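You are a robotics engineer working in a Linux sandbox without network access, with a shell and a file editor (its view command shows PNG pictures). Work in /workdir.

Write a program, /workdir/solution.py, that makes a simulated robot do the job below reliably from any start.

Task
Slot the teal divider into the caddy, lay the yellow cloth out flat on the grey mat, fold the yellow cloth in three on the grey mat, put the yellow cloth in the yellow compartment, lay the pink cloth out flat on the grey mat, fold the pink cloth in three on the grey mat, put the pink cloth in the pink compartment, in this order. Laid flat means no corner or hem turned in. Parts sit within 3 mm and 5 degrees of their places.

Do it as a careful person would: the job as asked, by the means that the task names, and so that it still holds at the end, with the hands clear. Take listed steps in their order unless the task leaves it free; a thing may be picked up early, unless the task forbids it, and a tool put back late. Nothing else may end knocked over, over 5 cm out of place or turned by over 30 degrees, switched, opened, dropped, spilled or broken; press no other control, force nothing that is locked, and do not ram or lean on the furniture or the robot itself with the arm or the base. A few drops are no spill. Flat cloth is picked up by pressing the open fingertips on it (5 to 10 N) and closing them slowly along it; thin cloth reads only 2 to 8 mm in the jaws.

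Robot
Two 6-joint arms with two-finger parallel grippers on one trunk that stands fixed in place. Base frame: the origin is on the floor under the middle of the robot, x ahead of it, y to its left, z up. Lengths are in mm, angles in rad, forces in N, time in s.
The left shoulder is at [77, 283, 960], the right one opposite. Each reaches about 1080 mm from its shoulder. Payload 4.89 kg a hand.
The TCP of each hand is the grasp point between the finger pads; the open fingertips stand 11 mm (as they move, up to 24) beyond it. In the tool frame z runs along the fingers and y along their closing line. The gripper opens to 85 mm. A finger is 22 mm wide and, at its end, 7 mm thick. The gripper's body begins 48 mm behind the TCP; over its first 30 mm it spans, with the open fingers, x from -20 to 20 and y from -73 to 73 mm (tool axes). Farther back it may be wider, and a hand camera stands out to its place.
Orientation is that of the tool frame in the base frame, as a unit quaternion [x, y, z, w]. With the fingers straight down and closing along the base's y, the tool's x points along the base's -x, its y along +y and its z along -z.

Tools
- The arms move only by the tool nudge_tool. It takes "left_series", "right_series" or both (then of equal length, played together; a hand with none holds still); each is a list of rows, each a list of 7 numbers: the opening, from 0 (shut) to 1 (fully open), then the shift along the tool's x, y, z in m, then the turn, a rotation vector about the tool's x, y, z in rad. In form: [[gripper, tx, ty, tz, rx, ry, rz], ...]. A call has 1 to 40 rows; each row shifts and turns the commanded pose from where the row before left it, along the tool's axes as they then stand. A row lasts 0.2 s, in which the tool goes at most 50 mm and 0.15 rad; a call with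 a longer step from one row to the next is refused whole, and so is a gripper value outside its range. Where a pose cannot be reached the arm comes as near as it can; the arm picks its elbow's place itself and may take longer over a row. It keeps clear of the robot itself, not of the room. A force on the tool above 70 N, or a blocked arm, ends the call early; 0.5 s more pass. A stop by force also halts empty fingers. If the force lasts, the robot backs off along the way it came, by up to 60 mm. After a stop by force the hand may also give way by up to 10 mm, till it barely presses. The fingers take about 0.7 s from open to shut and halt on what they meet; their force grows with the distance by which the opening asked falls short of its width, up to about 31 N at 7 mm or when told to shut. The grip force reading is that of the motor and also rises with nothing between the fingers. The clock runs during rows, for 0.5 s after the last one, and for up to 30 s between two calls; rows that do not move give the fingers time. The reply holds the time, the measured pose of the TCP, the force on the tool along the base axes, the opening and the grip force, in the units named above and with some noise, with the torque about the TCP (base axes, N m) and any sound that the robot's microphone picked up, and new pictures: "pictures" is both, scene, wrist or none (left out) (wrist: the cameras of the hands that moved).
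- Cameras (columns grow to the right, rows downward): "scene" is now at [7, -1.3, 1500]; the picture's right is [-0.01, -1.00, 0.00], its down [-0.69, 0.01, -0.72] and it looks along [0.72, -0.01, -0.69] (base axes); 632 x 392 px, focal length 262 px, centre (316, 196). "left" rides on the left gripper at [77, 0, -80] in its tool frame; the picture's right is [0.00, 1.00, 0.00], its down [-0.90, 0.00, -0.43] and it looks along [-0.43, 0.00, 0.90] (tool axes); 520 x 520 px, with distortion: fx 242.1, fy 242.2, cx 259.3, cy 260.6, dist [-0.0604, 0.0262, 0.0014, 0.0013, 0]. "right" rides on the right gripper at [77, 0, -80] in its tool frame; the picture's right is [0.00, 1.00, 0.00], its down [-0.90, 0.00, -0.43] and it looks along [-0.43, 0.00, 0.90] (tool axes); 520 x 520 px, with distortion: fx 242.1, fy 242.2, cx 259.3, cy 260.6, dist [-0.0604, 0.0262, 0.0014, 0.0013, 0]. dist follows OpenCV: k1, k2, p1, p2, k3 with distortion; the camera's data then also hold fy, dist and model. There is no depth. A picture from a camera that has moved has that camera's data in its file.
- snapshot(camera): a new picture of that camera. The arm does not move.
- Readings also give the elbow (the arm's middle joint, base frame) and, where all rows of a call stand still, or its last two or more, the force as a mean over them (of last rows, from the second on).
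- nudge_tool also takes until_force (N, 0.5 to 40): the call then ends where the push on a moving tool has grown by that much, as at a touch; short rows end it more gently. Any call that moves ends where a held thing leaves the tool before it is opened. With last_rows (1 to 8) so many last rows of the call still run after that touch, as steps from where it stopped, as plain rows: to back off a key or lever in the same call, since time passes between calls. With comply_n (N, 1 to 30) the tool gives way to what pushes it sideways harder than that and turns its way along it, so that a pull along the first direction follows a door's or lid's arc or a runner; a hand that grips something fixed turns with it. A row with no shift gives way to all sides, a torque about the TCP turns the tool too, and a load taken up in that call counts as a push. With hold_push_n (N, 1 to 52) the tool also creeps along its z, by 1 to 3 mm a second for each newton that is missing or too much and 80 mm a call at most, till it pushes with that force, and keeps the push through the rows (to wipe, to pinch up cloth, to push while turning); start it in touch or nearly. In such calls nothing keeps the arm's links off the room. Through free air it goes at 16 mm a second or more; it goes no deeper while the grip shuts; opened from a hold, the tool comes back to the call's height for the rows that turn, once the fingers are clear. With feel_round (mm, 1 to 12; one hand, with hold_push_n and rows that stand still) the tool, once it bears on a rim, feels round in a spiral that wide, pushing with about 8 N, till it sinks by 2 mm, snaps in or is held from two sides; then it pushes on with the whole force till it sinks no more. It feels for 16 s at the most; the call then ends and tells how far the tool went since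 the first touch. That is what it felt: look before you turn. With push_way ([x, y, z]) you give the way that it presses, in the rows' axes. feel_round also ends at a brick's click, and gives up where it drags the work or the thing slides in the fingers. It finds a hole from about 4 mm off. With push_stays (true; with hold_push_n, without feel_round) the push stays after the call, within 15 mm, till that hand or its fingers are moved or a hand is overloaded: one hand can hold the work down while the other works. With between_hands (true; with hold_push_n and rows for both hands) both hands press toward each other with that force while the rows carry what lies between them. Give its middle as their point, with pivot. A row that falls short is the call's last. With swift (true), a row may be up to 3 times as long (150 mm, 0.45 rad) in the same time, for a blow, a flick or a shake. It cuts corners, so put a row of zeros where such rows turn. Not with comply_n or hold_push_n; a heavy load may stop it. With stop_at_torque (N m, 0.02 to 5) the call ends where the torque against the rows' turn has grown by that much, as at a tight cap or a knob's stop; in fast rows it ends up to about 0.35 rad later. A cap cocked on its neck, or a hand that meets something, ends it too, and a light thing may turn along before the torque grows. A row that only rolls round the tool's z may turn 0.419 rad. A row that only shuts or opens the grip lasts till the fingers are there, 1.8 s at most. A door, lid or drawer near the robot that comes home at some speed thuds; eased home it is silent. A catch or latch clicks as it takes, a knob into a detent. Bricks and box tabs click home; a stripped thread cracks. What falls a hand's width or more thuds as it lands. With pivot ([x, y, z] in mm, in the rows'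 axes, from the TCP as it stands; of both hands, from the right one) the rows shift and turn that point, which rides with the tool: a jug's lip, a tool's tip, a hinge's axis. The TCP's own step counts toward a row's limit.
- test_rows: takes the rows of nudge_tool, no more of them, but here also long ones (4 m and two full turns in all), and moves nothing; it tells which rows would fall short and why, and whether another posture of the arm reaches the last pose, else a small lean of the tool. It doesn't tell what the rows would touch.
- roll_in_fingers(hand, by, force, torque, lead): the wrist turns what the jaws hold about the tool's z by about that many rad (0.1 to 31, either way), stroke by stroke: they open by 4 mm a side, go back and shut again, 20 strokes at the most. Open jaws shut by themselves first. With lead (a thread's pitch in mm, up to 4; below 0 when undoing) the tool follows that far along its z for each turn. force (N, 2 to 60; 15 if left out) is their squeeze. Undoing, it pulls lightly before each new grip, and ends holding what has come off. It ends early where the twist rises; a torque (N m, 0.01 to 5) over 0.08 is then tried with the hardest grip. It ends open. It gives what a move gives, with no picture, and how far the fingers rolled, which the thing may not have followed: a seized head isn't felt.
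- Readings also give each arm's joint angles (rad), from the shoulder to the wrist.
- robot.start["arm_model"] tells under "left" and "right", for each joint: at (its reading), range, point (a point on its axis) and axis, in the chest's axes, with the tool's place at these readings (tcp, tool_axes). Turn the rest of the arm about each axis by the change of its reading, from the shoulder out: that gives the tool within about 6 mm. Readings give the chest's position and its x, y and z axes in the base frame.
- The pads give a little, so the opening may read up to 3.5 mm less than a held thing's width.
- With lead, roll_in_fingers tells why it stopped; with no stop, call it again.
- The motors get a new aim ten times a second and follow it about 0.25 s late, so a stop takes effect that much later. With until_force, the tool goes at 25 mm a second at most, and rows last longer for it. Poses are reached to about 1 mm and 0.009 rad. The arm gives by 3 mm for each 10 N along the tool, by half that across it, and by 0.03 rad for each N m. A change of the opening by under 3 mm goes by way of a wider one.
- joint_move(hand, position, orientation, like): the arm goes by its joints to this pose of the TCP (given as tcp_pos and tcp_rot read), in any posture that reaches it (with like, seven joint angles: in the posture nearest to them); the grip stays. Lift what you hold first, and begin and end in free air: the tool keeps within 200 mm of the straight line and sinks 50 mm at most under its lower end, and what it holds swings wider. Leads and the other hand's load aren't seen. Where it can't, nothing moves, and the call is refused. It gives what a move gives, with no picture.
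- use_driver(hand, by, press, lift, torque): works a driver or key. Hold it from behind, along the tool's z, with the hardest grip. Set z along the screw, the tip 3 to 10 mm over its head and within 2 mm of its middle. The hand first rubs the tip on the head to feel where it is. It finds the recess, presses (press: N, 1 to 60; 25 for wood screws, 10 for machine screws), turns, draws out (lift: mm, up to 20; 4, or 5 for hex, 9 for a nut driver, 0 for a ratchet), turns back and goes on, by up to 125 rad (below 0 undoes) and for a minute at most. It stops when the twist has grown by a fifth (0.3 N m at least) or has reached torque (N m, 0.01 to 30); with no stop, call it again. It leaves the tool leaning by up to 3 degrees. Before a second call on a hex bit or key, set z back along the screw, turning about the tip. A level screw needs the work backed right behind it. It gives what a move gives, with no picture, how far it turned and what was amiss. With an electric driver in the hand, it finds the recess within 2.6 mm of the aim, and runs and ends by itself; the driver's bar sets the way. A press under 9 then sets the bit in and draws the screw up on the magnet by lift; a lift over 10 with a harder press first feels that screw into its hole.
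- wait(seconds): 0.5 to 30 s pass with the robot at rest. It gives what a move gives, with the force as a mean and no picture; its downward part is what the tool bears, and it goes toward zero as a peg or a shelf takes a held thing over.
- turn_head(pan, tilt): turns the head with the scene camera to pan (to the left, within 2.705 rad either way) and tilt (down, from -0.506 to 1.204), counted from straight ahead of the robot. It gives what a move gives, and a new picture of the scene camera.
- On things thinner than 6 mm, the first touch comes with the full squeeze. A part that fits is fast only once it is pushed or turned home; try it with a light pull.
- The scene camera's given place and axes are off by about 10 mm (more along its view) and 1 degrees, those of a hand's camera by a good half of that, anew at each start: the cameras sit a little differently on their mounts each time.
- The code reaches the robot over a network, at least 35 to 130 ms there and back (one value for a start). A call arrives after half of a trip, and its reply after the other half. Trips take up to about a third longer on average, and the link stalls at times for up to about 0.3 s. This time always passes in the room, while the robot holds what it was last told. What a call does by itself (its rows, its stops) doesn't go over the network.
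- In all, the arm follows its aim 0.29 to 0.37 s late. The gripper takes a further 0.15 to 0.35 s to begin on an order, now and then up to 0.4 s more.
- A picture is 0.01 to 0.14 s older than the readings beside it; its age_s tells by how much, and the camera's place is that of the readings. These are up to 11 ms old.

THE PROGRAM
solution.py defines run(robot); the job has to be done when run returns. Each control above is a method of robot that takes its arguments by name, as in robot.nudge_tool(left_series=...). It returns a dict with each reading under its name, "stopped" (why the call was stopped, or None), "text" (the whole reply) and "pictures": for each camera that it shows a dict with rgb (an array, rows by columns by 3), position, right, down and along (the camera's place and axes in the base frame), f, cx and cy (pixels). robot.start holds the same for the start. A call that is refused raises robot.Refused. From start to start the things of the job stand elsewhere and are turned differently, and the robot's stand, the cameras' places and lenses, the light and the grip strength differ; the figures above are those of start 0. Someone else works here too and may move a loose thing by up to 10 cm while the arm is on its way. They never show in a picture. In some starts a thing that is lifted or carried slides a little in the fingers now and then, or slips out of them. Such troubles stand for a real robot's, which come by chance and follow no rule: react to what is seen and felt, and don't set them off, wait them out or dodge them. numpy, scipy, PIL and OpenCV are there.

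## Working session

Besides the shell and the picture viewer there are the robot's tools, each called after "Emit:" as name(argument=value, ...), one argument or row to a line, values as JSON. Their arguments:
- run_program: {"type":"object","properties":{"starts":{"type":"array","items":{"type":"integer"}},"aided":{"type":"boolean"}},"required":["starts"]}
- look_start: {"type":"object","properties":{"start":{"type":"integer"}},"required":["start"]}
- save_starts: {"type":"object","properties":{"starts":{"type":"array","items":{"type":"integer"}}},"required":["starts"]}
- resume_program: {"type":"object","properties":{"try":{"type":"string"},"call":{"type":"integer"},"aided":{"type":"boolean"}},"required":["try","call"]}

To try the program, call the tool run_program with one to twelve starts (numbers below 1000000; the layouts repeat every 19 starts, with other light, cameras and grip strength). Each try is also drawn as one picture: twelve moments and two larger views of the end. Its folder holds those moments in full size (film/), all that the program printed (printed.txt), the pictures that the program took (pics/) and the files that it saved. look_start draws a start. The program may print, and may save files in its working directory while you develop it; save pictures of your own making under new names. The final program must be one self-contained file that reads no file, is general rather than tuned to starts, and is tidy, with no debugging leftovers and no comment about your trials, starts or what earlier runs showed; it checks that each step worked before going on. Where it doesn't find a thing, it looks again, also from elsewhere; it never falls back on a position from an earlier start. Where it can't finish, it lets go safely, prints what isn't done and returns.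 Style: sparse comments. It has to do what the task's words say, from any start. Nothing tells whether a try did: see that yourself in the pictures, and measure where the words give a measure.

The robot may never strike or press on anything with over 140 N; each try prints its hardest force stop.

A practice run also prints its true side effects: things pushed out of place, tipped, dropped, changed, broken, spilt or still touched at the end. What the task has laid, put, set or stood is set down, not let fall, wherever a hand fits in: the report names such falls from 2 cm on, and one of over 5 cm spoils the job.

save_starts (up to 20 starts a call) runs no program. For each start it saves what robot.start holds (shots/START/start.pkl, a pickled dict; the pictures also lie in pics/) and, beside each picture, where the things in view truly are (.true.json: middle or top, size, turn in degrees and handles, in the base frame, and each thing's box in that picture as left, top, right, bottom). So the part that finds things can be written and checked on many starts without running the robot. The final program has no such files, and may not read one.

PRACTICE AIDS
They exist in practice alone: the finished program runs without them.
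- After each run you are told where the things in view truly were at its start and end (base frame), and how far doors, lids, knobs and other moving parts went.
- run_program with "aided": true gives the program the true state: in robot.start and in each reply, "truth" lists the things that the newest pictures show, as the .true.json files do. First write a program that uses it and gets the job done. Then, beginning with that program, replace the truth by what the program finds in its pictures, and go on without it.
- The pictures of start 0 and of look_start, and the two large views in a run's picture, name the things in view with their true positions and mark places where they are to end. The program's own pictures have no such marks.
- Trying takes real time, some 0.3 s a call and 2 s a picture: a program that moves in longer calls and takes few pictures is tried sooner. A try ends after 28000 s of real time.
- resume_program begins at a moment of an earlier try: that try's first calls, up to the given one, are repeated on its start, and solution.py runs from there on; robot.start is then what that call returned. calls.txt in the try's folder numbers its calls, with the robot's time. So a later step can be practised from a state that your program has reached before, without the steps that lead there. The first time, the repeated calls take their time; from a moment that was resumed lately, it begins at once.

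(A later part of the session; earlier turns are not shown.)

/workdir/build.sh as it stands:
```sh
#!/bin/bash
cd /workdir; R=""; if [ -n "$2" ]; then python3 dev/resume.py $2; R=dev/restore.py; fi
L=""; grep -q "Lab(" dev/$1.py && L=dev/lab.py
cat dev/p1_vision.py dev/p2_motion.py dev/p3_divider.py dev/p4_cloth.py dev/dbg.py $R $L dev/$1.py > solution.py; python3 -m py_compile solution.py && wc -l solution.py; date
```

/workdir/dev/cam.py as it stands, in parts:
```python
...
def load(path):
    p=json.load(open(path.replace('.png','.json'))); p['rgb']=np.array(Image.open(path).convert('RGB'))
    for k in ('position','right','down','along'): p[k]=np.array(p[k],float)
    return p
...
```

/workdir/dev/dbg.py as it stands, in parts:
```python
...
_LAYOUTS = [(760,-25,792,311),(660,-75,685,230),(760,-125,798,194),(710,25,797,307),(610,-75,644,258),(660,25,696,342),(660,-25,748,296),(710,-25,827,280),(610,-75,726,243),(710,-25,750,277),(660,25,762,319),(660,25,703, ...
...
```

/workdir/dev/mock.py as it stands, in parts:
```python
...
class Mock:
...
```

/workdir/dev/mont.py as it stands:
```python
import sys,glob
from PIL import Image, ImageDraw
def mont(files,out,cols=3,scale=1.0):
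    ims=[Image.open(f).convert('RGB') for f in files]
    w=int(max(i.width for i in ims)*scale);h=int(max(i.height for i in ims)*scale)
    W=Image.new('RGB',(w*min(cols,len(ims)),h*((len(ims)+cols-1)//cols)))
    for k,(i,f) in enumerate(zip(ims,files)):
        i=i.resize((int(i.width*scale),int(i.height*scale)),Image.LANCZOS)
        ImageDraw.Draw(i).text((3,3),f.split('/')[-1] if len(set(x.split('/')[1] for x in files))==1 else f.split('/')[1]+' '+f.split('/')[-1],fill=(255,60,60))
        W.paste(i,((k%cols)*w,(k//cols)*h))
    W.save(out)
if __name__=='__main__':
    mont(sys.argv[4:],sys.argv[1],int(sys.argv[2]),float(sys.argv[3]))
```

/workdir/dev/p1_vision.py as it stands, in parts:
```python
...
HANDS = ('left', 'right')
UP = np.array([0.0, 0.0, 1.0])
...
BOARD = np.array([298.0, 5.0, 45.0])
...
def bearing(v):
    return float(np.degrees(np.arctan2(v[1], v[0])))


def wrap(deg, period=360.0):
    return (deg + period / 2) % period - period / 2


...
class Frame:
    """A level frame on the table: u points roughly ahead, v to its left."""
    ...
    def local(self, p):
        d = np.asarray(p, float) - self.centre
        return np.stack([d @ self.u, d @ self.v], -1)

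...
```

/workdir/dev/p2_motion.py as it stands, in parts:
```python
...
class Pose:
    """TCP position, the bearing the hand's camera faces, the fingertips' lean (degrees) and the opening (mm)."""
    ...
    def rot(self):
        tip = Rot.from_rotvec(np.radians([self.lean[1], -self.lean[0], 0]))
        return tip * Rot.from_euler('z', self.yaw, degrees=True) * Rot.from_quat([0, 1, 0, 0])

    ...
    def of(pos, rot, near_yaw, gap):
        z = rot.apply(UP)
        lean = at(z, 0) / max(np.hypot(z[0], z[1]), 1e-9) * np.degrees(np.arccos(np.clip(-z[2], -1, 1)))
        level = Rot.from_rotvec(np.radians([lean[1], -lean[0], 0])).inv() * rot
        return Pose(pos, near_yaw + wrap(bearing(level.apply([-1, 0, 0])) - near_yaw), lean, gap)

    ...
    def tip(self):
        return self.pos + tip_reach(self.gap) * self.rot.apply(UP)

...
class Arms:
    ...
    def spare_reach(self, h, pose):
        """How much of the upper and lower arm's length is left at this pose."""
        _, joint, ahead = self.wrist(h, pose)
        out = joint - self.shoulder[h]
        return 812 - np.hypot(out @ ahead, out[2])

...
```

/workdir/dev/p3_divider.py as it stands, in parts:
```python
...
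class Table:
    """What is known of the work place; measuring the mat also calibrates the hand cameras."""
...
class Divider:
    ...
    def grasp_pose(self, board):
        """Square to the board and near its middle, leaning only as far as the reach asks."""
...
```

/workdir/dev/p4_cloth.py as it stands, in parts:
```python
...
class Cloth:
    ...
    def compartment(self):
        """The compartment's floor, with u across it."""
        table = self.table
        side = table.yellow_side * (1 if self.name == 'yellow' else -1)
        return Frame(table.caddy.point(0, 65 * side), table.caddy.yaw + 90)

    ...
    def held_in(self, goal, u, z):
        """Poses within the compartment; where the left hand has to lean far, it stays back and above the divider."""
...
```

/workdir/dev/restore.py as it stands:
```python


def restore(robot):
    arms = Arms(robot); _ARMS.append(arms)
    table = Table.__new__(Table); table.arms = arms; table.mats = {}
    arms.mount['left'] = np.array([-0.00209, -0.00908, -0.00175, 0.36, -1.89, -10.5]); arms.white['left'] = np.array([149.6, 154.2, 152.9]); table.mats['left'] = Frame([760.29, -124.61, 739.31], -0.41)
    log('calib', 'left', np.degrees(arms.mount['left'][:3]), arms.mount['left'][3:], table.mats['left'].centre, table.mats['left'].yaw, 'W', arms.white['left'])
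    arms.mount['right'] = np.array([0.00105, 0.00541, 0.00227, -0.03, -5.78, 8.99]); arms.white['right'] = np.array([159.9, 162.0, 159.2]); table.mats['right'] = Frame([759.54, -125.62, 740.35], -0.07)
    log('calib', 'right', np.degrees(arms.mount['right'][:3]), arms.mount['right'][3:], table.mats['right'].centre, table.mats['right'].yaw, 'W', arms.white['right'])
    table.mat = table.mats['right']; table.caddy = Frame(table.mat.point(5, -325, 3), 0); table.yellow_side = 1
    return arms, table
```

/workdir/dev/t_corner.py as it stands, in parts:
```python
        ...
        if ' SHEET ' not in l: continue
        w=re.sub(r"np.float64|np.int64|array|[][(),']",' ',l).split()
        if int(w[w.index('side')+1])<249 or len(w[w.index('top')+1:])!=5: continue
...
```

View /workdir/v/a.png

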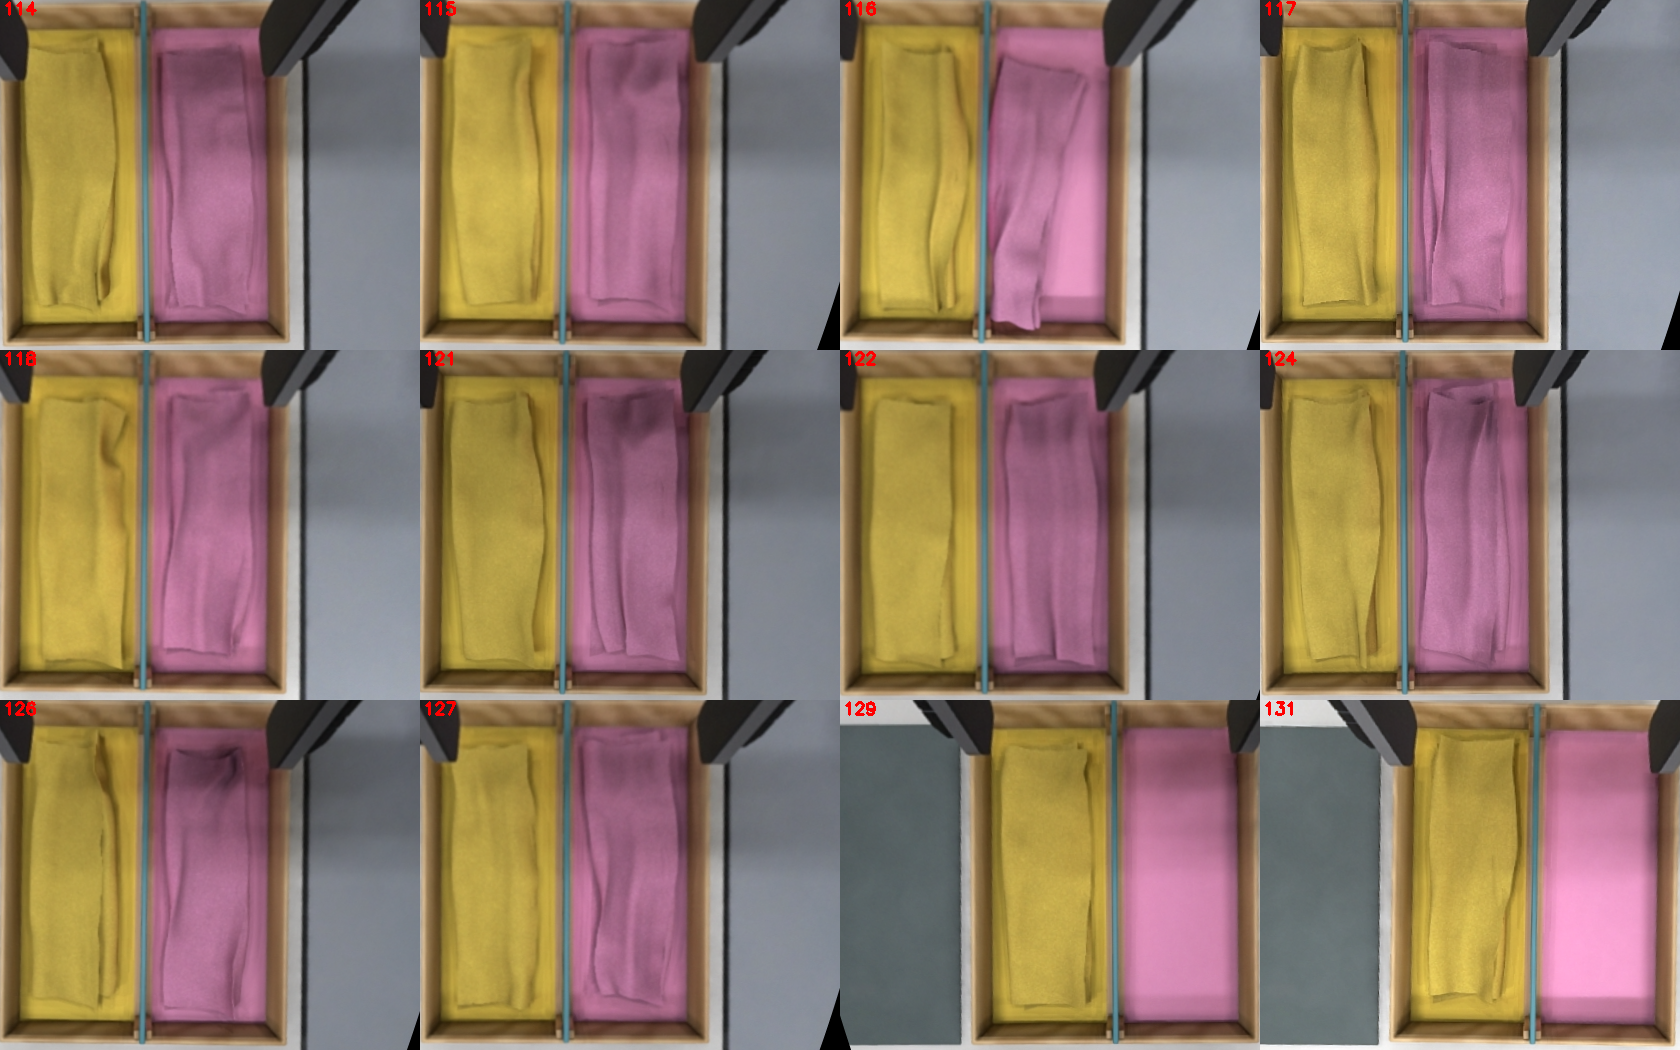

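```bash
cd /workdir; for d in runs/034_* runs/031_*; do echo -n "${d:14} "; grep "lowered" $d/log.txt | tail -1 | cut -c8-200 | sed 's/np.float64//g' | tr '\n' ' '; grep upright $d/log.txt | tail -1 | cut -c8-; done; cat > /tmp/t.py <<'E'
import sys; sys.argv=['x']
exec(open('/workdir/dev/mock.py').read().split("if __name__")[0])
for k in (2,14,0,1,18,7):
    r=Mock(); arms=Arms(r); L=_LAYOUTS[k]; tab=Table.__new__(Table); tab.arms=arms
    tab.mat=Frame((*L[:2],741),0); tab.caddy=Frame((L[0]+9,L[1]-326,745),0); tab.yellow_side=1
    c=Cloth(tab,'pink'); c.span=232; c.turn={h:-90 for h in HANDS}; c.drop=48; goal=c.compartment()
    for u,z in ((47, c.drop + 33), (19, 44), (38 - c.drop, 9)):
        P=c.held_in(goal,u,z); print(k,[(goal.local(p.tip).round().tolist(),round(p.tip[2]-goal.z),round(np.linalg.norm(p.lean))) for p in P.values()],round(np.linalg.norm(P['left'].tip-P['right'].tip),1))
E
./build.sh e0; python3 /tmp/t.py
```

```text
114   lowered [  6.66 -34.02   0.  ] [[-5.0, 112.0, 23], [-5.0, -109.0, 14]]   upright [ 17.4  -24.44   0.  ]
115   lowered [  3.48 -32.     0.  ] [[-19.0, 109.0, 15], [-15.0, -111.0, 8]]   upright [ 14.51 -26.26   0.  ]
116   lowered [ 13.85 -46.44   0.  ] [[42.0, 115.0, 48], [21.0, -117.0, 46]]   upright [ 25.49 -38.29   0.  ]
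117   lowered [ -0.04 -25.     0.  ] [[-13.0, 110.0, 12], [-13.0, -113.0, 9]]   upright [  7.91 -11.55   0.  ]
118   lowered [ -0.26 -25.     0.  ] [[-13.0, 119.0, 10], [-15.0, -120.0, 7]]   upright [  8.71 -18.     0.  ]
121   lowered [  1.85 -28.26   0.  ] [[-16.0, 112.0, 12], [-16.0, -110.0, 9]]   upright [ 13.04 -20.15   0.  ]
122   lowered [  0.02 -25.     0.  ] [[-6.0, 119.0, 15], [-6.0, -117.0, 15]]   upright [  8.9  -17.91   0.  ]
124   lowered [  0.14 -25.     0.  ] [[-7.0, 112.0, 11], [-7.0, -114.0, 12]]   upright [ 3.19 -5.08  0.  ]
126   lowered [ -0.29 -25.     0.  ] [[-13.0, 115.0, 9], [-12.0, -116.0, 5]]   upright [ 2.36 -3.23  0.  ]
127   lowered [ -0.1 -25.    0. ] [[-10.0, 115.0, 16], [-7.0, -117.0, 16]]   upright [  7.08 -12.08   0.  ]
129   lowered [  0.11 -25.     0.  ] [[-16.0, 111.0, 10], [-14.0, -111.0, 12]]   upright [0. 0. 0.]
131   lowered [ -0.37 -25.     0.  ] [[-9.0, 117.0, 11], [-10.0, -115.0, 12]]   upright [0. 0. 0.]
100   lowered True False [  0.03 -25.     0.  ] [[-2.0, 113.0, 15], [-3.0, -111.0, 14]]   upright [ 3.21 -5.07  0.  ]
102   lowered True False [  2.1  -27.91   0.  ] [[-7.0, 113.0, 15], [-7.0, -109.0, 11]]   upright [ 13.1  -20.11   0.  ]
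104   lowered True False [  0.96 -26.31   0.  ] [[-5.0, 111.0, 17], [-6.0, -112.0, 13]]   upright [ 12.02 -18.42   0.  ]
105 107   lowered True False [  0.08 -25.     0.  ] [[-6.0, 108.0, 12], [-4.0, -110.0, 13]]   upright [ 2.38 -3.22  0.  ]
109   lowered True False [  7.18 -37.66   0.  ] [[-9.0, 108.0, 28], [-11.0, -111.0, 12]]   upright [ 18.68 -30.78   0.  ]
110   lowered True False [  0.18 -25.     0.  ] [[-8.0, 114.0, 13], [-10.0, -108.0, 11]]   upright [0. 0. 0.]
112   lowered True True [  1.29 -26.6    0.  ] [[-14.0, 111.0, 10], [-14.0, -108.0, 7]]   upright [ 11.99 -16.     0.  ]
113   lowered True True [  4.05 -32.     0.  ] [[-17.0, 109.0, 14], [-18.0, -110.0, 10]]   upright [ 14.51 -26.26   0.  ]
95   lowered True False [  7.61 -36.06   0.  ] [[-12.0, 110.0, 22], [-15.0, -111.0, 9]]   upright [ 18.48 -26.13   0.  ]
97   lowered True True [  2.27 -28.22   0.  ] [[-11.0, 111.0, 9], [-9.0, -112.0, 7]]   upright [ 14.22 -19.33   0.  ]
98   lowered True False [ -0.36 -25.     0.  ] [[-15.0, 110.0, 8], [-16.0, -110.0, 7]]   upright [  7.89 -11.56   0.  ]
1678 solution.py
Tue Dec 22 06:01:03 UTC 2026Traceback (most recent call last):
  File "/tmp/t.py", line 2, in <module>
    exec(open('/workdir/dev/mock.py').read().split("if __name__")[0])
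    ~~~~^^^^^^^^^^^^^^^^^^^^^^^^^^^^^^^^^^^^^^^^^^^^^^^^^^^^^^^^^^^^^
  File "<string>", line 6
    caps=open('/workdir/dev/caps.py').read(); exec(caps[caps.index('def links'):caps.index("
                                                                                           ^
SyntaxError: unterminated string literal (detected at line 6)
```

```bash
cd /workdir; sed -i "s/split(\"if __name__\")\[0\]/rsplit(\"if __name__\",1)[0]/" /tmp/t.py; python3 /tmp/t.py; grep -n "49[0-9]\.\|50[0-9]\." runs/034_start116/calls.txt
```

```text
2 [([47.0, 116.0], 81, 47), ([47.0, -116.0], 81, 12)] 232.0
2 [([43.0, 116.0], 44, 49), ([19.0, -116.0], 44, 12)] 233.2
2 [([46.0, 116.0], 42, 51), ([-10.0, -116.0], 9, 12)] 241.0
14 [([47.0, 116.0], 81, 27), ([47.0, -116.0], 81, 12)] 232.0
14 [([19.0, 116.0], 44, 30), ([19.0, -116.0], 44, 12)] 232.0
14 [([-10.0, 116.0], 27, 40), ([-10.0, -116.0], 9, 12)] 232.7
0 [([47.0, 116.0], 81, 25), ([47.0, -116.0], 81, 12)] 232.0
0 [([19.0, 116.0], 44, 28), ([19.0, -116.0], 44, 12)] 232.0
0 [([-10.0, 116.0], 21, 36), ([-10.0, -116.0], 9, 12)] 232.3
1 [([47.0, 116.0], 81, 25), ([47.0, -116.0], 81, 12)] 232.0
1 [([19.0, 116.0], 44, 25), ([19.0, -116.0], 44, 12)] 232.0
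1 [([-10.0, 116.0], 14, 30), ([-10.0, -116.0], 9, 12)] 232.0
18 [([47.0, 116.0], 81, 25), ([47.0, -116.0], 81, 12)] 232.0
18 [([19.0, 116.0], 44, 25), ([19.0, -116.0], 44, 12)] 232.0
18 [([-10.0, 116.0], 14, 30), ([-10.0, -116.0], 9, 12)] 232.0
7 [([47.0, 116.0], 81, 25), ([47.0, -116.0], 81, 12)] 232.0
7 [([19.0, 116.0], 44, 25), ([19.0, -116.0], 44, 12)] 232.0
7 [([-10.0, 116.0], 9, 27), ([-10.0, -116.0], 9, 12)] 232.0
242:242 491.5 s nudge_tool
243:243 491.6 s snapshot
244:244 498.1 s nudge_tool
245:245 498.2 s snapshot
246:246 499.9 s nudge_tool
247:247 502.6 s nudge_tool
248:248 504.1 s nudge_tool
249:249 506.4 s nudge_tool
250:250 508.1 s nudge_tool
251:251 509.2 s nudge_tool
```

```bash
cd /workdir; python3 - <<'E'
import cv2,numpy as np,glob
ims=[]
for s,n in ((126,13),(126,21),(127,6),(126,27),(127,19),(115,6),(129,6),(117,4)):
    f=glob.glob(f'runs/034_start{s}/top{n:02d}_*.png')[0]; im=cv2.imread(f)[180:340,105:415]
    c=cv2.imread(glob.glob(f'runs/034_start{s}/top{n+1:02d}_*.png')[0])[130:480,105:415]
    im=cv2.resize(np.vstack([im,c[:250]]),None,fx=1.3,fy=1.3,interpolation=cv2.INTER_CUBIC); cv2.putText(im,f'{s} #{n}',(5,20),0,0.6,(0,0,255),2); ims.append(im)
cv2.imwrite('v/a.png',np.vstack([np.hstack(ims[:4]),np.hstack(ims[4:])]))
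E
for s in 126 127; do grep -B9 "hanging 1[0-9][0-9]" runs/034_start$s/log.txt | grep -B9 "hanging 1[89]" | grep "SHEET\|shut\|pinched\|touch\|hanging" | cut -c1-170; done
```

```text
 373.0 SHEET 13 [67. -1.] 3 size [103. 271.] side 154 ang [128, 98, 86, 123] sides [ 89. 260.  86. 262.] top [(29.0, [2, 5, 1, 3])]
 383.5   touch [0.69 0.69] [(array([-1. ,  0.2,  7.7]), [-0.02, 0.22, 0.01]), (array([-1.3, -0.8,  8. ]), [-0.05, 0.25, 0.0])]
 391.5   shut [('left', 6.0), ('right', 8.2)]
 402.1   touch [-0.49] [(array([-2.4, -0.9,  7.9]), [-0.08, 0.27, -0.01])]
 406.5   pinched [('left', 2.3), ('right', 2.5)]
 410.3   hanging 192 53.57
 628.4   pinched [('left', 2.0), ('right', 2.0)]
 645.8 SHEET 21 [84.  1.] 1 size [106. 271.] side 154 ang [113, 121, 98, 99] sides [104. 255.  74. 249.] top [(27.0, [1, 3, 1, 1])]
 656.5   touch [0.69 0.81] [(array([-1.8,  0.4,  7.8]), [0.03, 0.24, -0.01]), (array([-1.9, -0.8,  8. ]), [-0.06, 0.24, -0.02])]
 664.7   shut [('left', 2.4), ('right', 4.6)]
 666.3   pinched [('left', 2.4), ('right', 2.0)]
 670.1   hanging 188 49.48
 241.4   pinched [('left', 2.1), ('right', 2.2)]
 259.8 SHEET 6 [58. -2.] 0 size [100. 271.] side 155 ang [119, 95, 90, 115] sides [ 82. 256.  95. 257.] top [(13.0, [1, 2, 3, 7])]
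 271.3   touch [2.26 2.06] [(array([-1.7,  1.2,  8.4]), [-0.01, 0.21, -0.01]), (array([-1.8, -0.7,  8.2]), [-0.02, 0.26, 0.03])]
 279.3   shut [('left', 2.0), ('right', 3.2)]
 280.2   pinched [('left', 2.0), ('right', 3.2)]
 283.9   hanging 196 54.42
```

View /workdir/v/a.png

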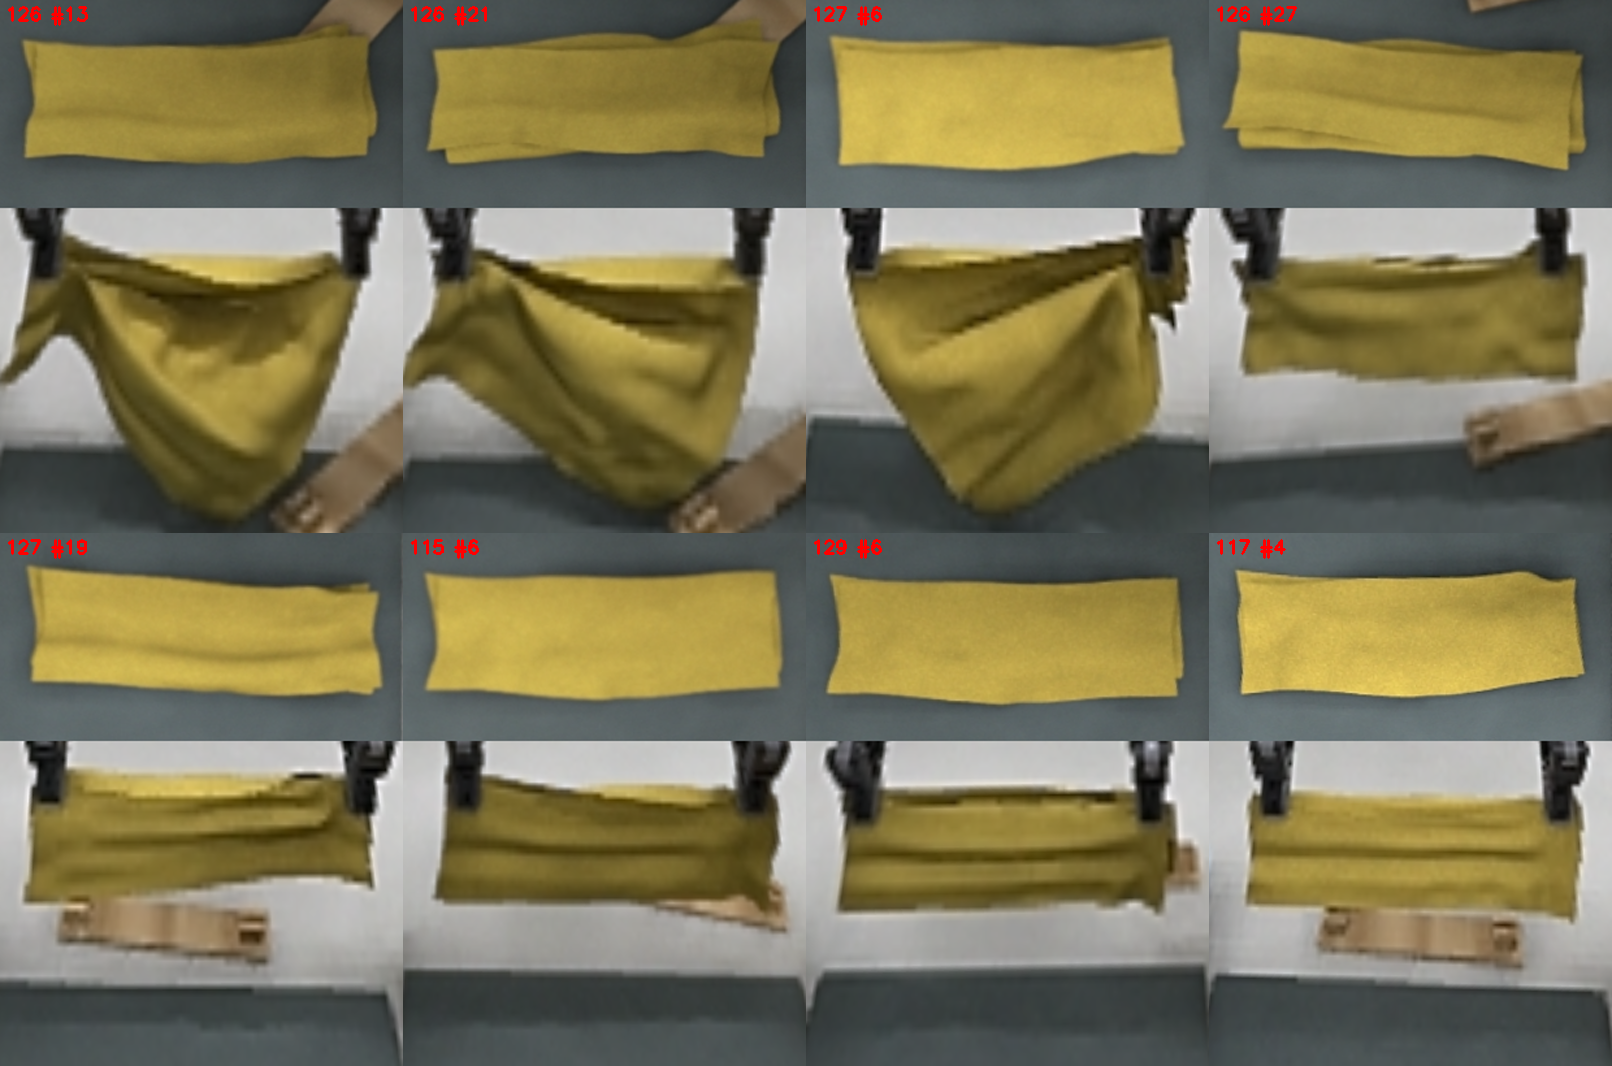

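```bash
cd /workdir; python3 dev/mont.py v/a.png 7 0.46 runs/034_start126/top{02,03,04,05,07,08,09,12,13,15,16,17,18,19,20,21,23,24,25,26,27}_*.png; head -24 runs/034_start126/log.txt | cut -c1-160
```

```text
  15.6 calib left [ 0.39  0.01 -0.19] [-1.08 -1.79  1.58] [710.44  75.58 739.93] -0.09
  33.6 calib right [0.22 0.24 1.08] [ 2.66  1.26 -0.63] [709.79  73.95 740.95] -0.45
  42.8   fit_caddy [ 716.41 -250.46   -0.46  149.01    8.87] 0.12 [60, 20, 9, 45, 20, 20]
  44.4   fit_caddy [ 715.59 -250.88   -0.43  149.1     8.85] 0.09 [60, 20, 20, 56, 20, 13]
  52.5   standing [957.54  83.06 767.45] -84.85 299.35
  66.8 closed 4.9 [-0.15 -0.05  1.43] [0.02, 0.04, -0.02]
  73.4   fit_caddy [ 715.44 -251.23   -0.44  149.      8.9 ] 0.09 [33, 17, 30, 20]
  80.4 seen [-5.3   0.04  0.08] [-3.4   0.03 -0.  ] 26.22 296.04
  83.1 seen [-3.46  0.03  0.78] [-3.4   0.03 -0.  ] -6.58 296.22
  91.8 seen [-3.46  0.03  0.11] [-3.4   0.03 -0.  ] -15.74 296.54
  91.8 far [ 8.8  -6.95] [-0.3  0.4 -0.3] [0.03, -0.03, 0.08]
  93.3 wall [-2.7 -0.6 -0.1] [0.01, -0.01, 0.01]
 101.9 seen [-2.59  0.02  0.02] [-3.4   0.03 -0.  ] -2.89 295.79
 101.9 near [-6.83 -9.71] [ 0.2 -1.5 -0.9] [-0.05, -0.02, -0.01]
 104.6    stopped: stopped in row 9 (right hand): the force on the tool changed by as much as was asked; the commanded pose now lies on the row's line, as far a
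 106.6 down [4.38 0.11 1.35] [5.43 0.25 8.91] [0.0, 0.11, 0.06]
 107.5 seated? [46.54 41.42]
 110.6 seated? [46.53 47.18]
 110.6 seated True
 119.8 SHEET 1 [-20. 305.] -2 size [192. 186.] side 171 ang [135, 90, 94, 86] sides [161. 173. 155. 183.] top [(46.0, [8, 5, 1, 1])]
 119.8   take left [770.9  467.59 748.95] 8 -90.94 [ 0.  0. -0.]
 119.8   take right [767.9  284.59 748.95] 26 74.06 [ 7.14 25.    0.  ]
 119.8   apart 163.79
 126.9   unmoved 0.12
```

View /workdir/v/a.png

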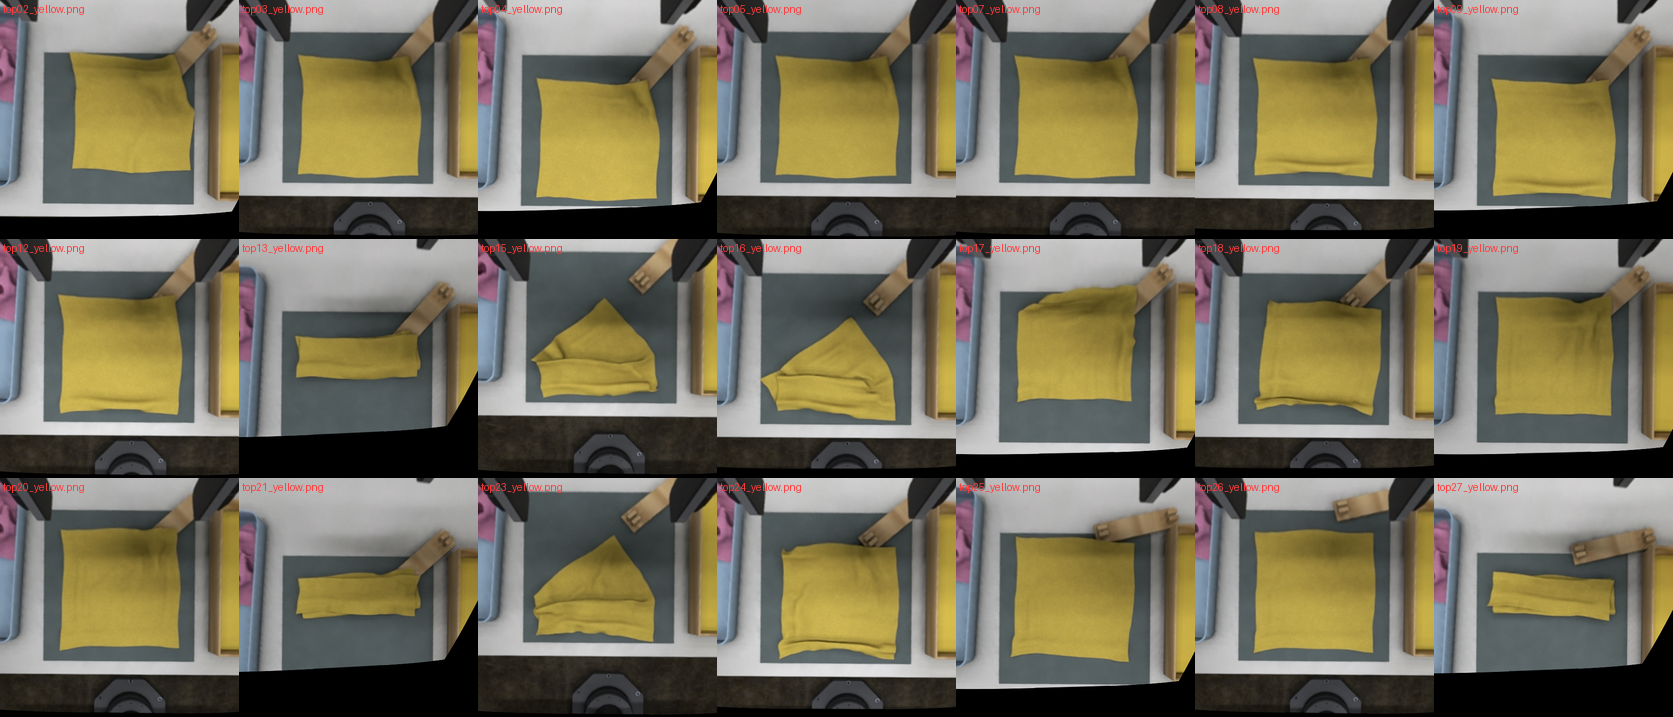

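```bash
cd /workdir; ls runs/034_start126/pics/*.png | head -32 | xargs -n1 basename | tr '\n' ' '; sed -n 36,56p runs/034_start126/calls.txt | tr '\n' ';'; cat runs/034_start126/printed.txt; python3 dev/mont.py v/a.png 3 1 $(ls runs/034_start126/pics/*.png | sed -n 19,24p)
```

```text
000_left.png 000_right.png 000_scene.png 002_scene.png 003_scene.png 005_left.png 008_left.png 010_left.png 013_left.png 017_right.png 019_right.png 022_right.png 024_right.png 025_scene.png 026_scene.png 028_scene.png 029_scene.png 031_right.png 033_right.png 036_scene.png 037_scene.png 039_right.png 042_right.png 050_right.png 055_left.png 058_left.png 061_left.png 065_left.png 070_left.png 073_left.png 076_scene.png 077_scene.png 36 56.6 s snapshot;37 59.2 s nudge_tool;38 66.8 s nudge_tool;39 68.8 s nudge_tool;40 70.0 s nudge_tool;41 73.4 s nudge_tool;42 73.5 s snapshot;43 74.7 s nudge_tool;44 75.9 s nudge_tool;45 80.4 s nudge_tool;46 80.5 s snapshot;47 81.9 s nudge_tool;48 83.1 s nudge_tool;49 83.2 s snapshot;50 91.8 s nudge_tool;51 91.9 s snapshot;52 93.3 s nudge_tool;53 101.9 s nudge_tool;54 102.0 s snapshot;55 104.6 s nudge_tool;56 106.6 s nudge_tool;
```

View /workdir/v/a.png

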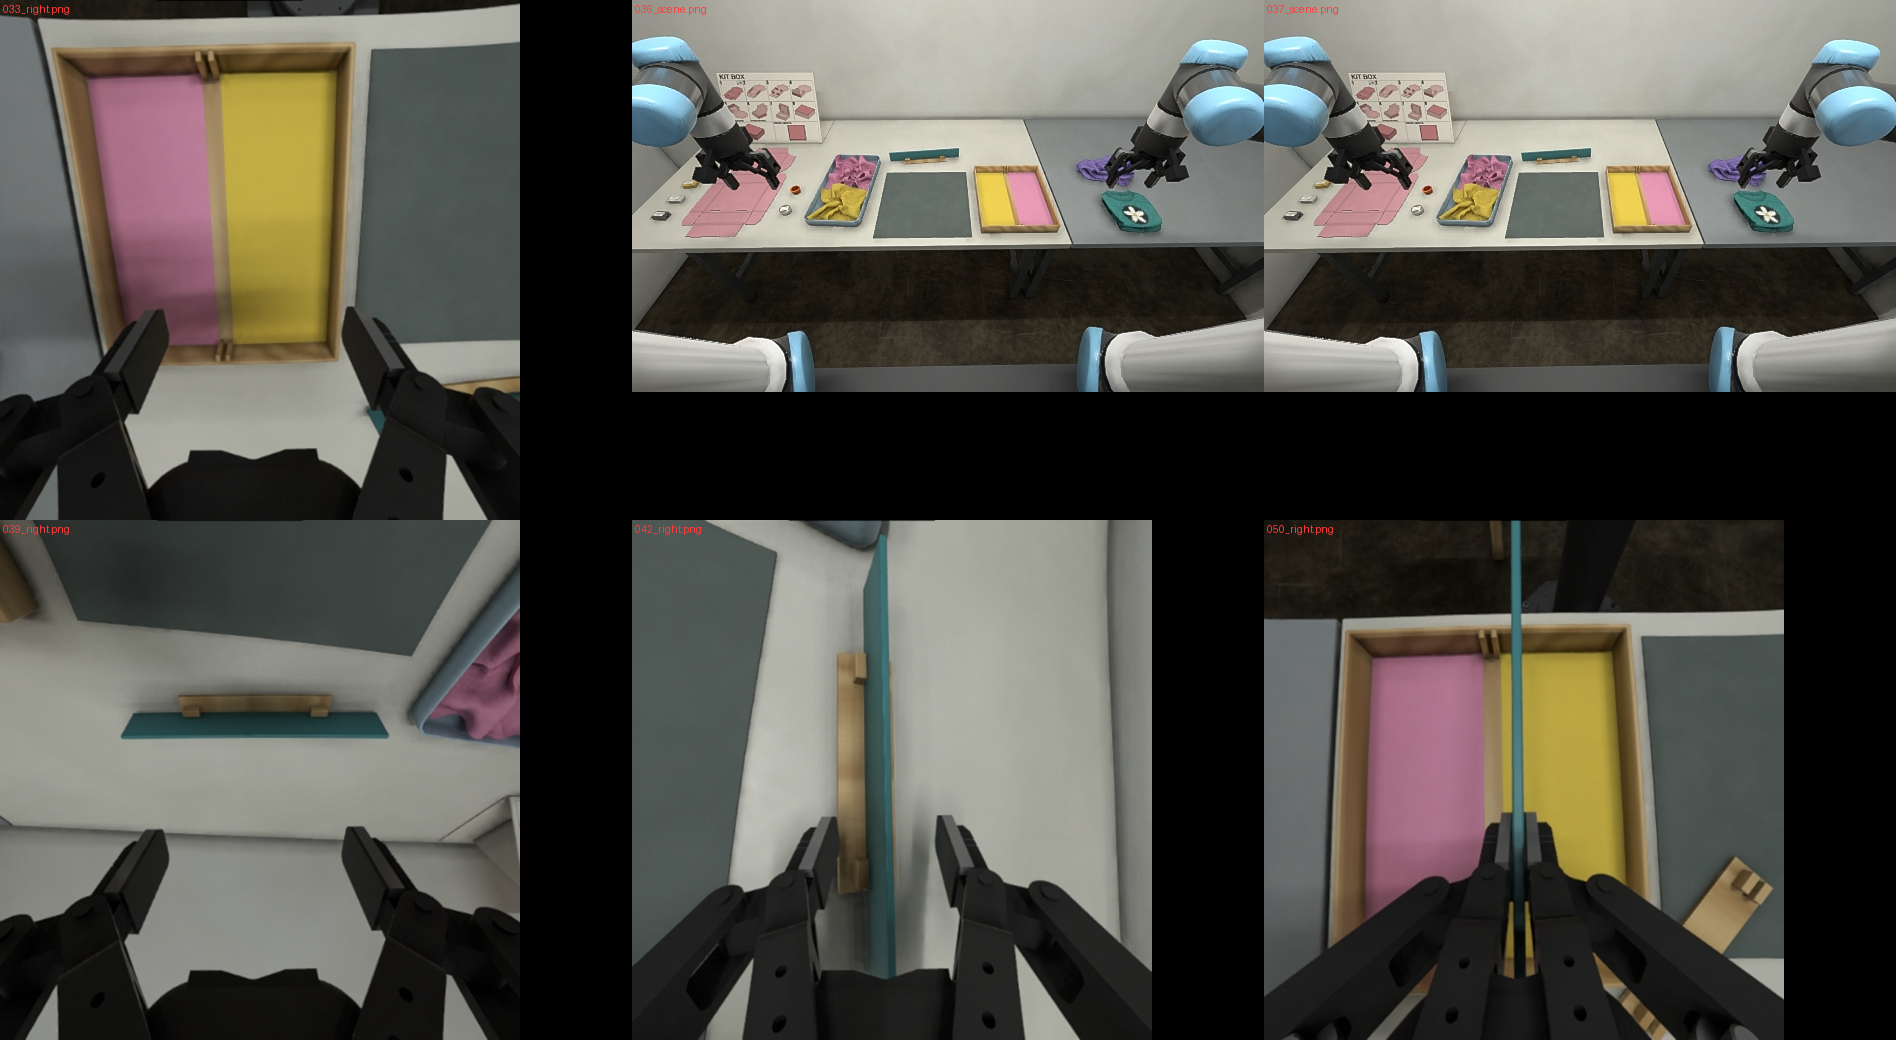

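```bash
cd /workdir; cat > /tmp/t.py <<'E'
import sys,json; sys.argv=['x']
exec(open('/workdir/dev/mock.py').read().rsplit("if __name__",1)[0])
for k in range(19):
    r=Mock(); arms=Arms(r); L=_LAYOUTS[k]; tab=Table.__new__(Table); tab.arms=arms
    tab.mat=Frame((*L[:2],741),0); D=Divider(tab)
    T={t['name']:t for c in ('scene','left','right') for t in json.load(open(f'/workdir/shots/{k}/pics/000_{c}.true.json'))['things']}
    b=Frame(T['caddy divider']['centre'],T['caddy divider']['yaw']); g=D.grasp_pose(b)
    y=g.rot.apply([0,1,0]); z=g.rot.apply(UP)
    print(k,b.centre,b.yaw,'roll',round(np.degrees(np.arcsin(abs(y[2])))),'pitch',round(np.degrees(np.arcsin(abs(z@b.u)))),'shift',round(b.local(g.pos)[0]), 'left spare upright', round(arms.spare_reach('left',Pose(b.centre+10*UP))), 'right', round(arms.spare_reach('right',Pose(b.centre+10*UP))), T.get('divider rest',{}).get('size'))
E
python3 /tmp/t.py; ls runs/034_start126/pics | grep -c true; python3 - <<'E'
import glob,cv2,numpy as np,json,re
ims=[]
for d in sorted(glob.glob('runs/031_*')+glob.glob('runs/034_*')+glob.glob('runs/029_*'),key=lambda s:(int(s.split('start')[1])%19,s)):
    fs=sorted(glob.glob(d+'/pics/*_scene.png')); 
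    late=[f for f in fs if int(f.split('/')[-1][:3])>60]
    if not late: continue
    a,b=cv2.imread([f for f in fs if int(f.split('/')[-1][:3])<45][-1]),cv2.imread(late[0])
    im=cv2.resize(np.vstack([a[125:205,220:420],b[125:205,220:420]]),None,fx=1.05,fy=1.05); s=int(d.split('start')[1]); cv2.putText(im,f'{s%19}:{s}',(2,12),0,0.45,(0,0,255),1); ims.append(im)
ims+=[ims[0]*0]*(-len(ims)%8)
cv2.imwrite('v/a.png',np.vstack([np.hstack(ims[i:i+8]) for i in range(0,len(ims),8)]))
E
```

```text
0 [1021. -112.  768.] -69.0 roll 25 pitch 0 shift 0 left spare upright -180 right -90 None
1 [ 904. -158.  768.] -101.0 roll 0 pitch 0 shift 0 left spare upright -104 right 36 None
2 [1006. -160.  768.] -91.0 roll 13 pitch 20 shift -3 left spare upright -192 right -62 None
3 [925.  15. 768.] -93.0 roll 0 pitch 30 shift -6 left spare upright -36 right -49 None
4 [ 845. -176.  768.] -98.0 roll 0 pitch 0 shift 0 left spare upright -67 right 98 [180.0, 44.0, 18.0]
5 [ 898. -115.  768.] -71.0 roll 0 pitch 0 shift 0 left spare upright -75 right 28 [180.0, 44.0, 18.0]
6 [908. -57. 768.] -78.0 roll 0 pitch 10 shift -2 left spare upright -54 right -3 None
7 [ 950. -119.  768.] -103.0 roll 1 pitch 10 shift -2 left spare upright -122 right -20 None
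8 [850. -88. 768.] -95.0 roll 0 pitch 0 shift 0 left spare upright -20 right 63 None
9 [967. -86. 768.] -112.0 roll 0 pitch 20 shift -4 left spare upright -120 right -47 None
10 [891.  35. 768.] -101.0 roll 0 pitch 20 shift -4 left spare upright 4 right -28 None
11 [878.  23. 768.] -84.0 roll 0 pitch 10 shift -2 left spare upright 10 right -11 None
12 [958.  84. 768.] -84.0 roll 22 pitch 30 shift 27 left spare upright -40 right -111 None
13 [880. -11. 768.] -95.0 roll 0 pitch 0 shift 0 left spare upright -7 right 3 [180.0, 44.0, 18.0]
14 [ 961. -185.  768.] -109.0 roll 0 pitch 10 shift -2 left spare upright -167 right -12 [180.0, 44.0, 18.0]
15 [924.  -5. 768.] -90.0 roll 0 pitch 30 shift -6 left spare upright -44 right -39 None
16 [843. -91. 768.] -87.0 roll 0 pitch 0 shift 0 left spare upright -16 right 71 [180.0, 44.0, 18.0]
17 [1010.  -75.  768.] -112.0 roll 2 pitch 30 shift 24 left spare upright -153 right -92 None
18 [ 883. -155.  768.] -99.0 roll 0 pitch 0 shift 0 left spare upright -85 right 55 [180.0, 44.0, 18.0]
0
```

View /workdir/v/a.png

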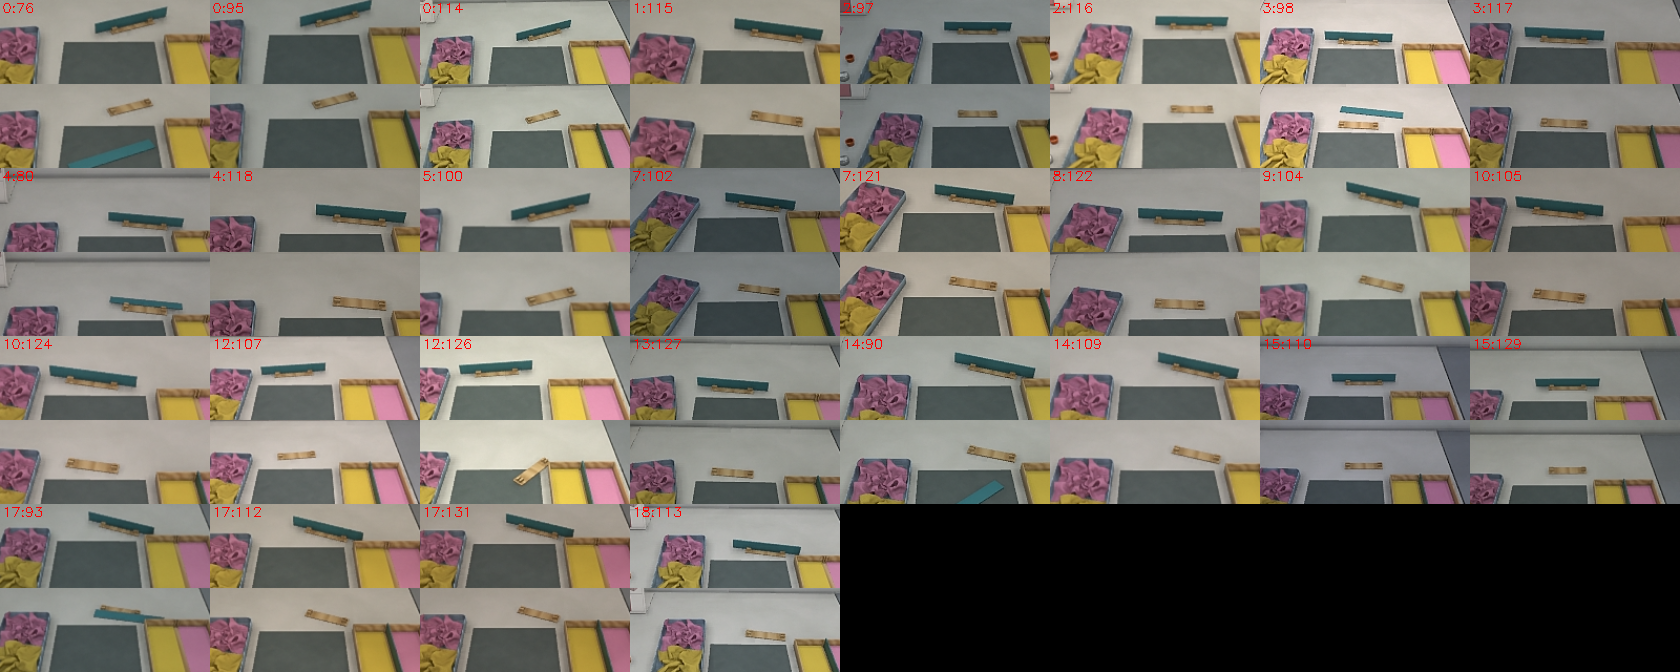

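```bash
cd /workdir; cat > /tmp/t.py <<'E'
import sys,json; sys.argv=['x']
exec(open('/workdir/dev/mock.py').read().rsplit("if __name__",1)[0])
for k in (0,2,12,17):
    r=Mock(); arms=Arms(r); L=_LAYOUTS[k]
    T={t['name']:t for c in ('scene','left','right') for t in json.load(open(f'/workdir/shots/{k}/pics/000_{c}.true.json'))['things']}
    board=Frame(T['caddy divider']['centre'],T['caddy divider']['yaw'])
    outward = arms.outward('right', board.centre)
    along = board.u * np.sign(board.u @ outward)
    across = board.v * np.sign(board.v @ outward)
    print(k)
    for shift in (0, 30, 50):
        row=[]
        for pitch in (0, 10, 20, 30, 35, 40, 45, 50):
            for roll in range(0, 46):
                yaw = wrap(bearing(-along)) if pitch else wrap(board.yaw + 90, 180) - 90
                rot = (Rot.from_rotvec(np.radians(roll) * np.cross(-UP, across)) * Pose((0, 0, 0), yaw, pitch * along).rot)
                top = board.centre - shift * along + UP * BOARD[2] / 2
                pose = Pose.of(top + (12 - 0.25 * roll) * rot.apply(UP), rot, yaw, 50)
                if arms.spare_reach('right', pose) > 3: break
            row.append(roll)
        print('  ',shift,row,round(yaw))
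E
python3 /tmp/t.py; grep -h "closed\|seen" $(ls runs/*_start*/log.txt | python3 -c "
import sys
print(*[l.strip() for l in sys.stdin if int(l.split('start')[1].split('/')[0])%19==12 and l[5:8]>='020'])") | grep -A1 closed | cut -c1-120
```

```text
0
   0 [25, 26, 28, 33, 37, 45, 45, 45] 111
   30 [25, 26, 28, 33, 39, 45, 45, 45] 111
   50 [25, 26, 29, 34, 40, 45, 45, 45] 111
2
   0 [18, 15, 13, 12, 11, 11, 11, 12] -91
   30 [15, 13, 11, 10, 10, 10, 10, 11] -91
   50 [14, 12, 10, 9, 9, 9, 9, 10] -91
12
   0 [37, 31, 28, 26, 26, 27, 29, 34] -84
   30 [32, 27, 24, 22, 22, 22, 24, 26] -84
   50 [28, 24, 21, 20, 20, 20, 21, 23] -84
17
   0 [40, 27, 17, 10, 7, 4, 1, 0] -112
   30 [28, 18, 10, 2, 0, 0, 0, 0] -112
   50 [22, 13, 5, 0, 0, 0, 0, 0] -112
  61.9 closed 4.6 [ 0.1  -0.03  2.96] [0.01, 0.03, 0.02]
  73.0 seen [3.96 0.01 0.36] [1.79 0.01 0.  ] -13.74 298.69
--
  56.8 closed 4.7 [0.07 0.04 0.85] [-0.01, 0.04, -0.01]
  68.5 seen [-3.28  0.01  3.3 ] [-1.46  0.   -0.  ] -14.0 298.42
--
  63.4 closed 4.8 [-0.22  0.41  1.34] [-0.03, 0.07, 0.05]
  75.5 seen [-0.9  -0.    1.14] [-1.84 -0.   -0.  ] -10.14 297.24
--
  60.4 closed 4.9 [-0.4  -0.17  1.63] [0.03, 0.07, 0.04]
  72.0 seen [-1.51  0.   17.84] [-2.75  0.   -0.  ] 5.16 298.55
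--
  62.2 closed 5.0 [-0.02  0.01  0.37] [-0.03, 0.01, 0.02]
  89.6 closed 4.8 [ 0.04 -0.03 -0.04] [0.01, -0.01, 0.02]
 101.3 seen [ 2.88  0.03 -6.21] [2.55 0.03 0.  ] 1.28 298.54
--
  66.9 closed 5.2 [-0.08 -0.08  1.26] [-0.02, 0.01, 0.01]
  78.5 seen [-5.63 -0.02 18.93] [-1. -0. -0.] 37.37 298.32
--
  66.8 closed 4.9 [-0.15 -0.05  1.43] [0.02, 0.04, -0.02]
  80.4 seen [-5.3   0.04  0.08] [-3.4   0.03 -0.  ] 26.22 296.04
```

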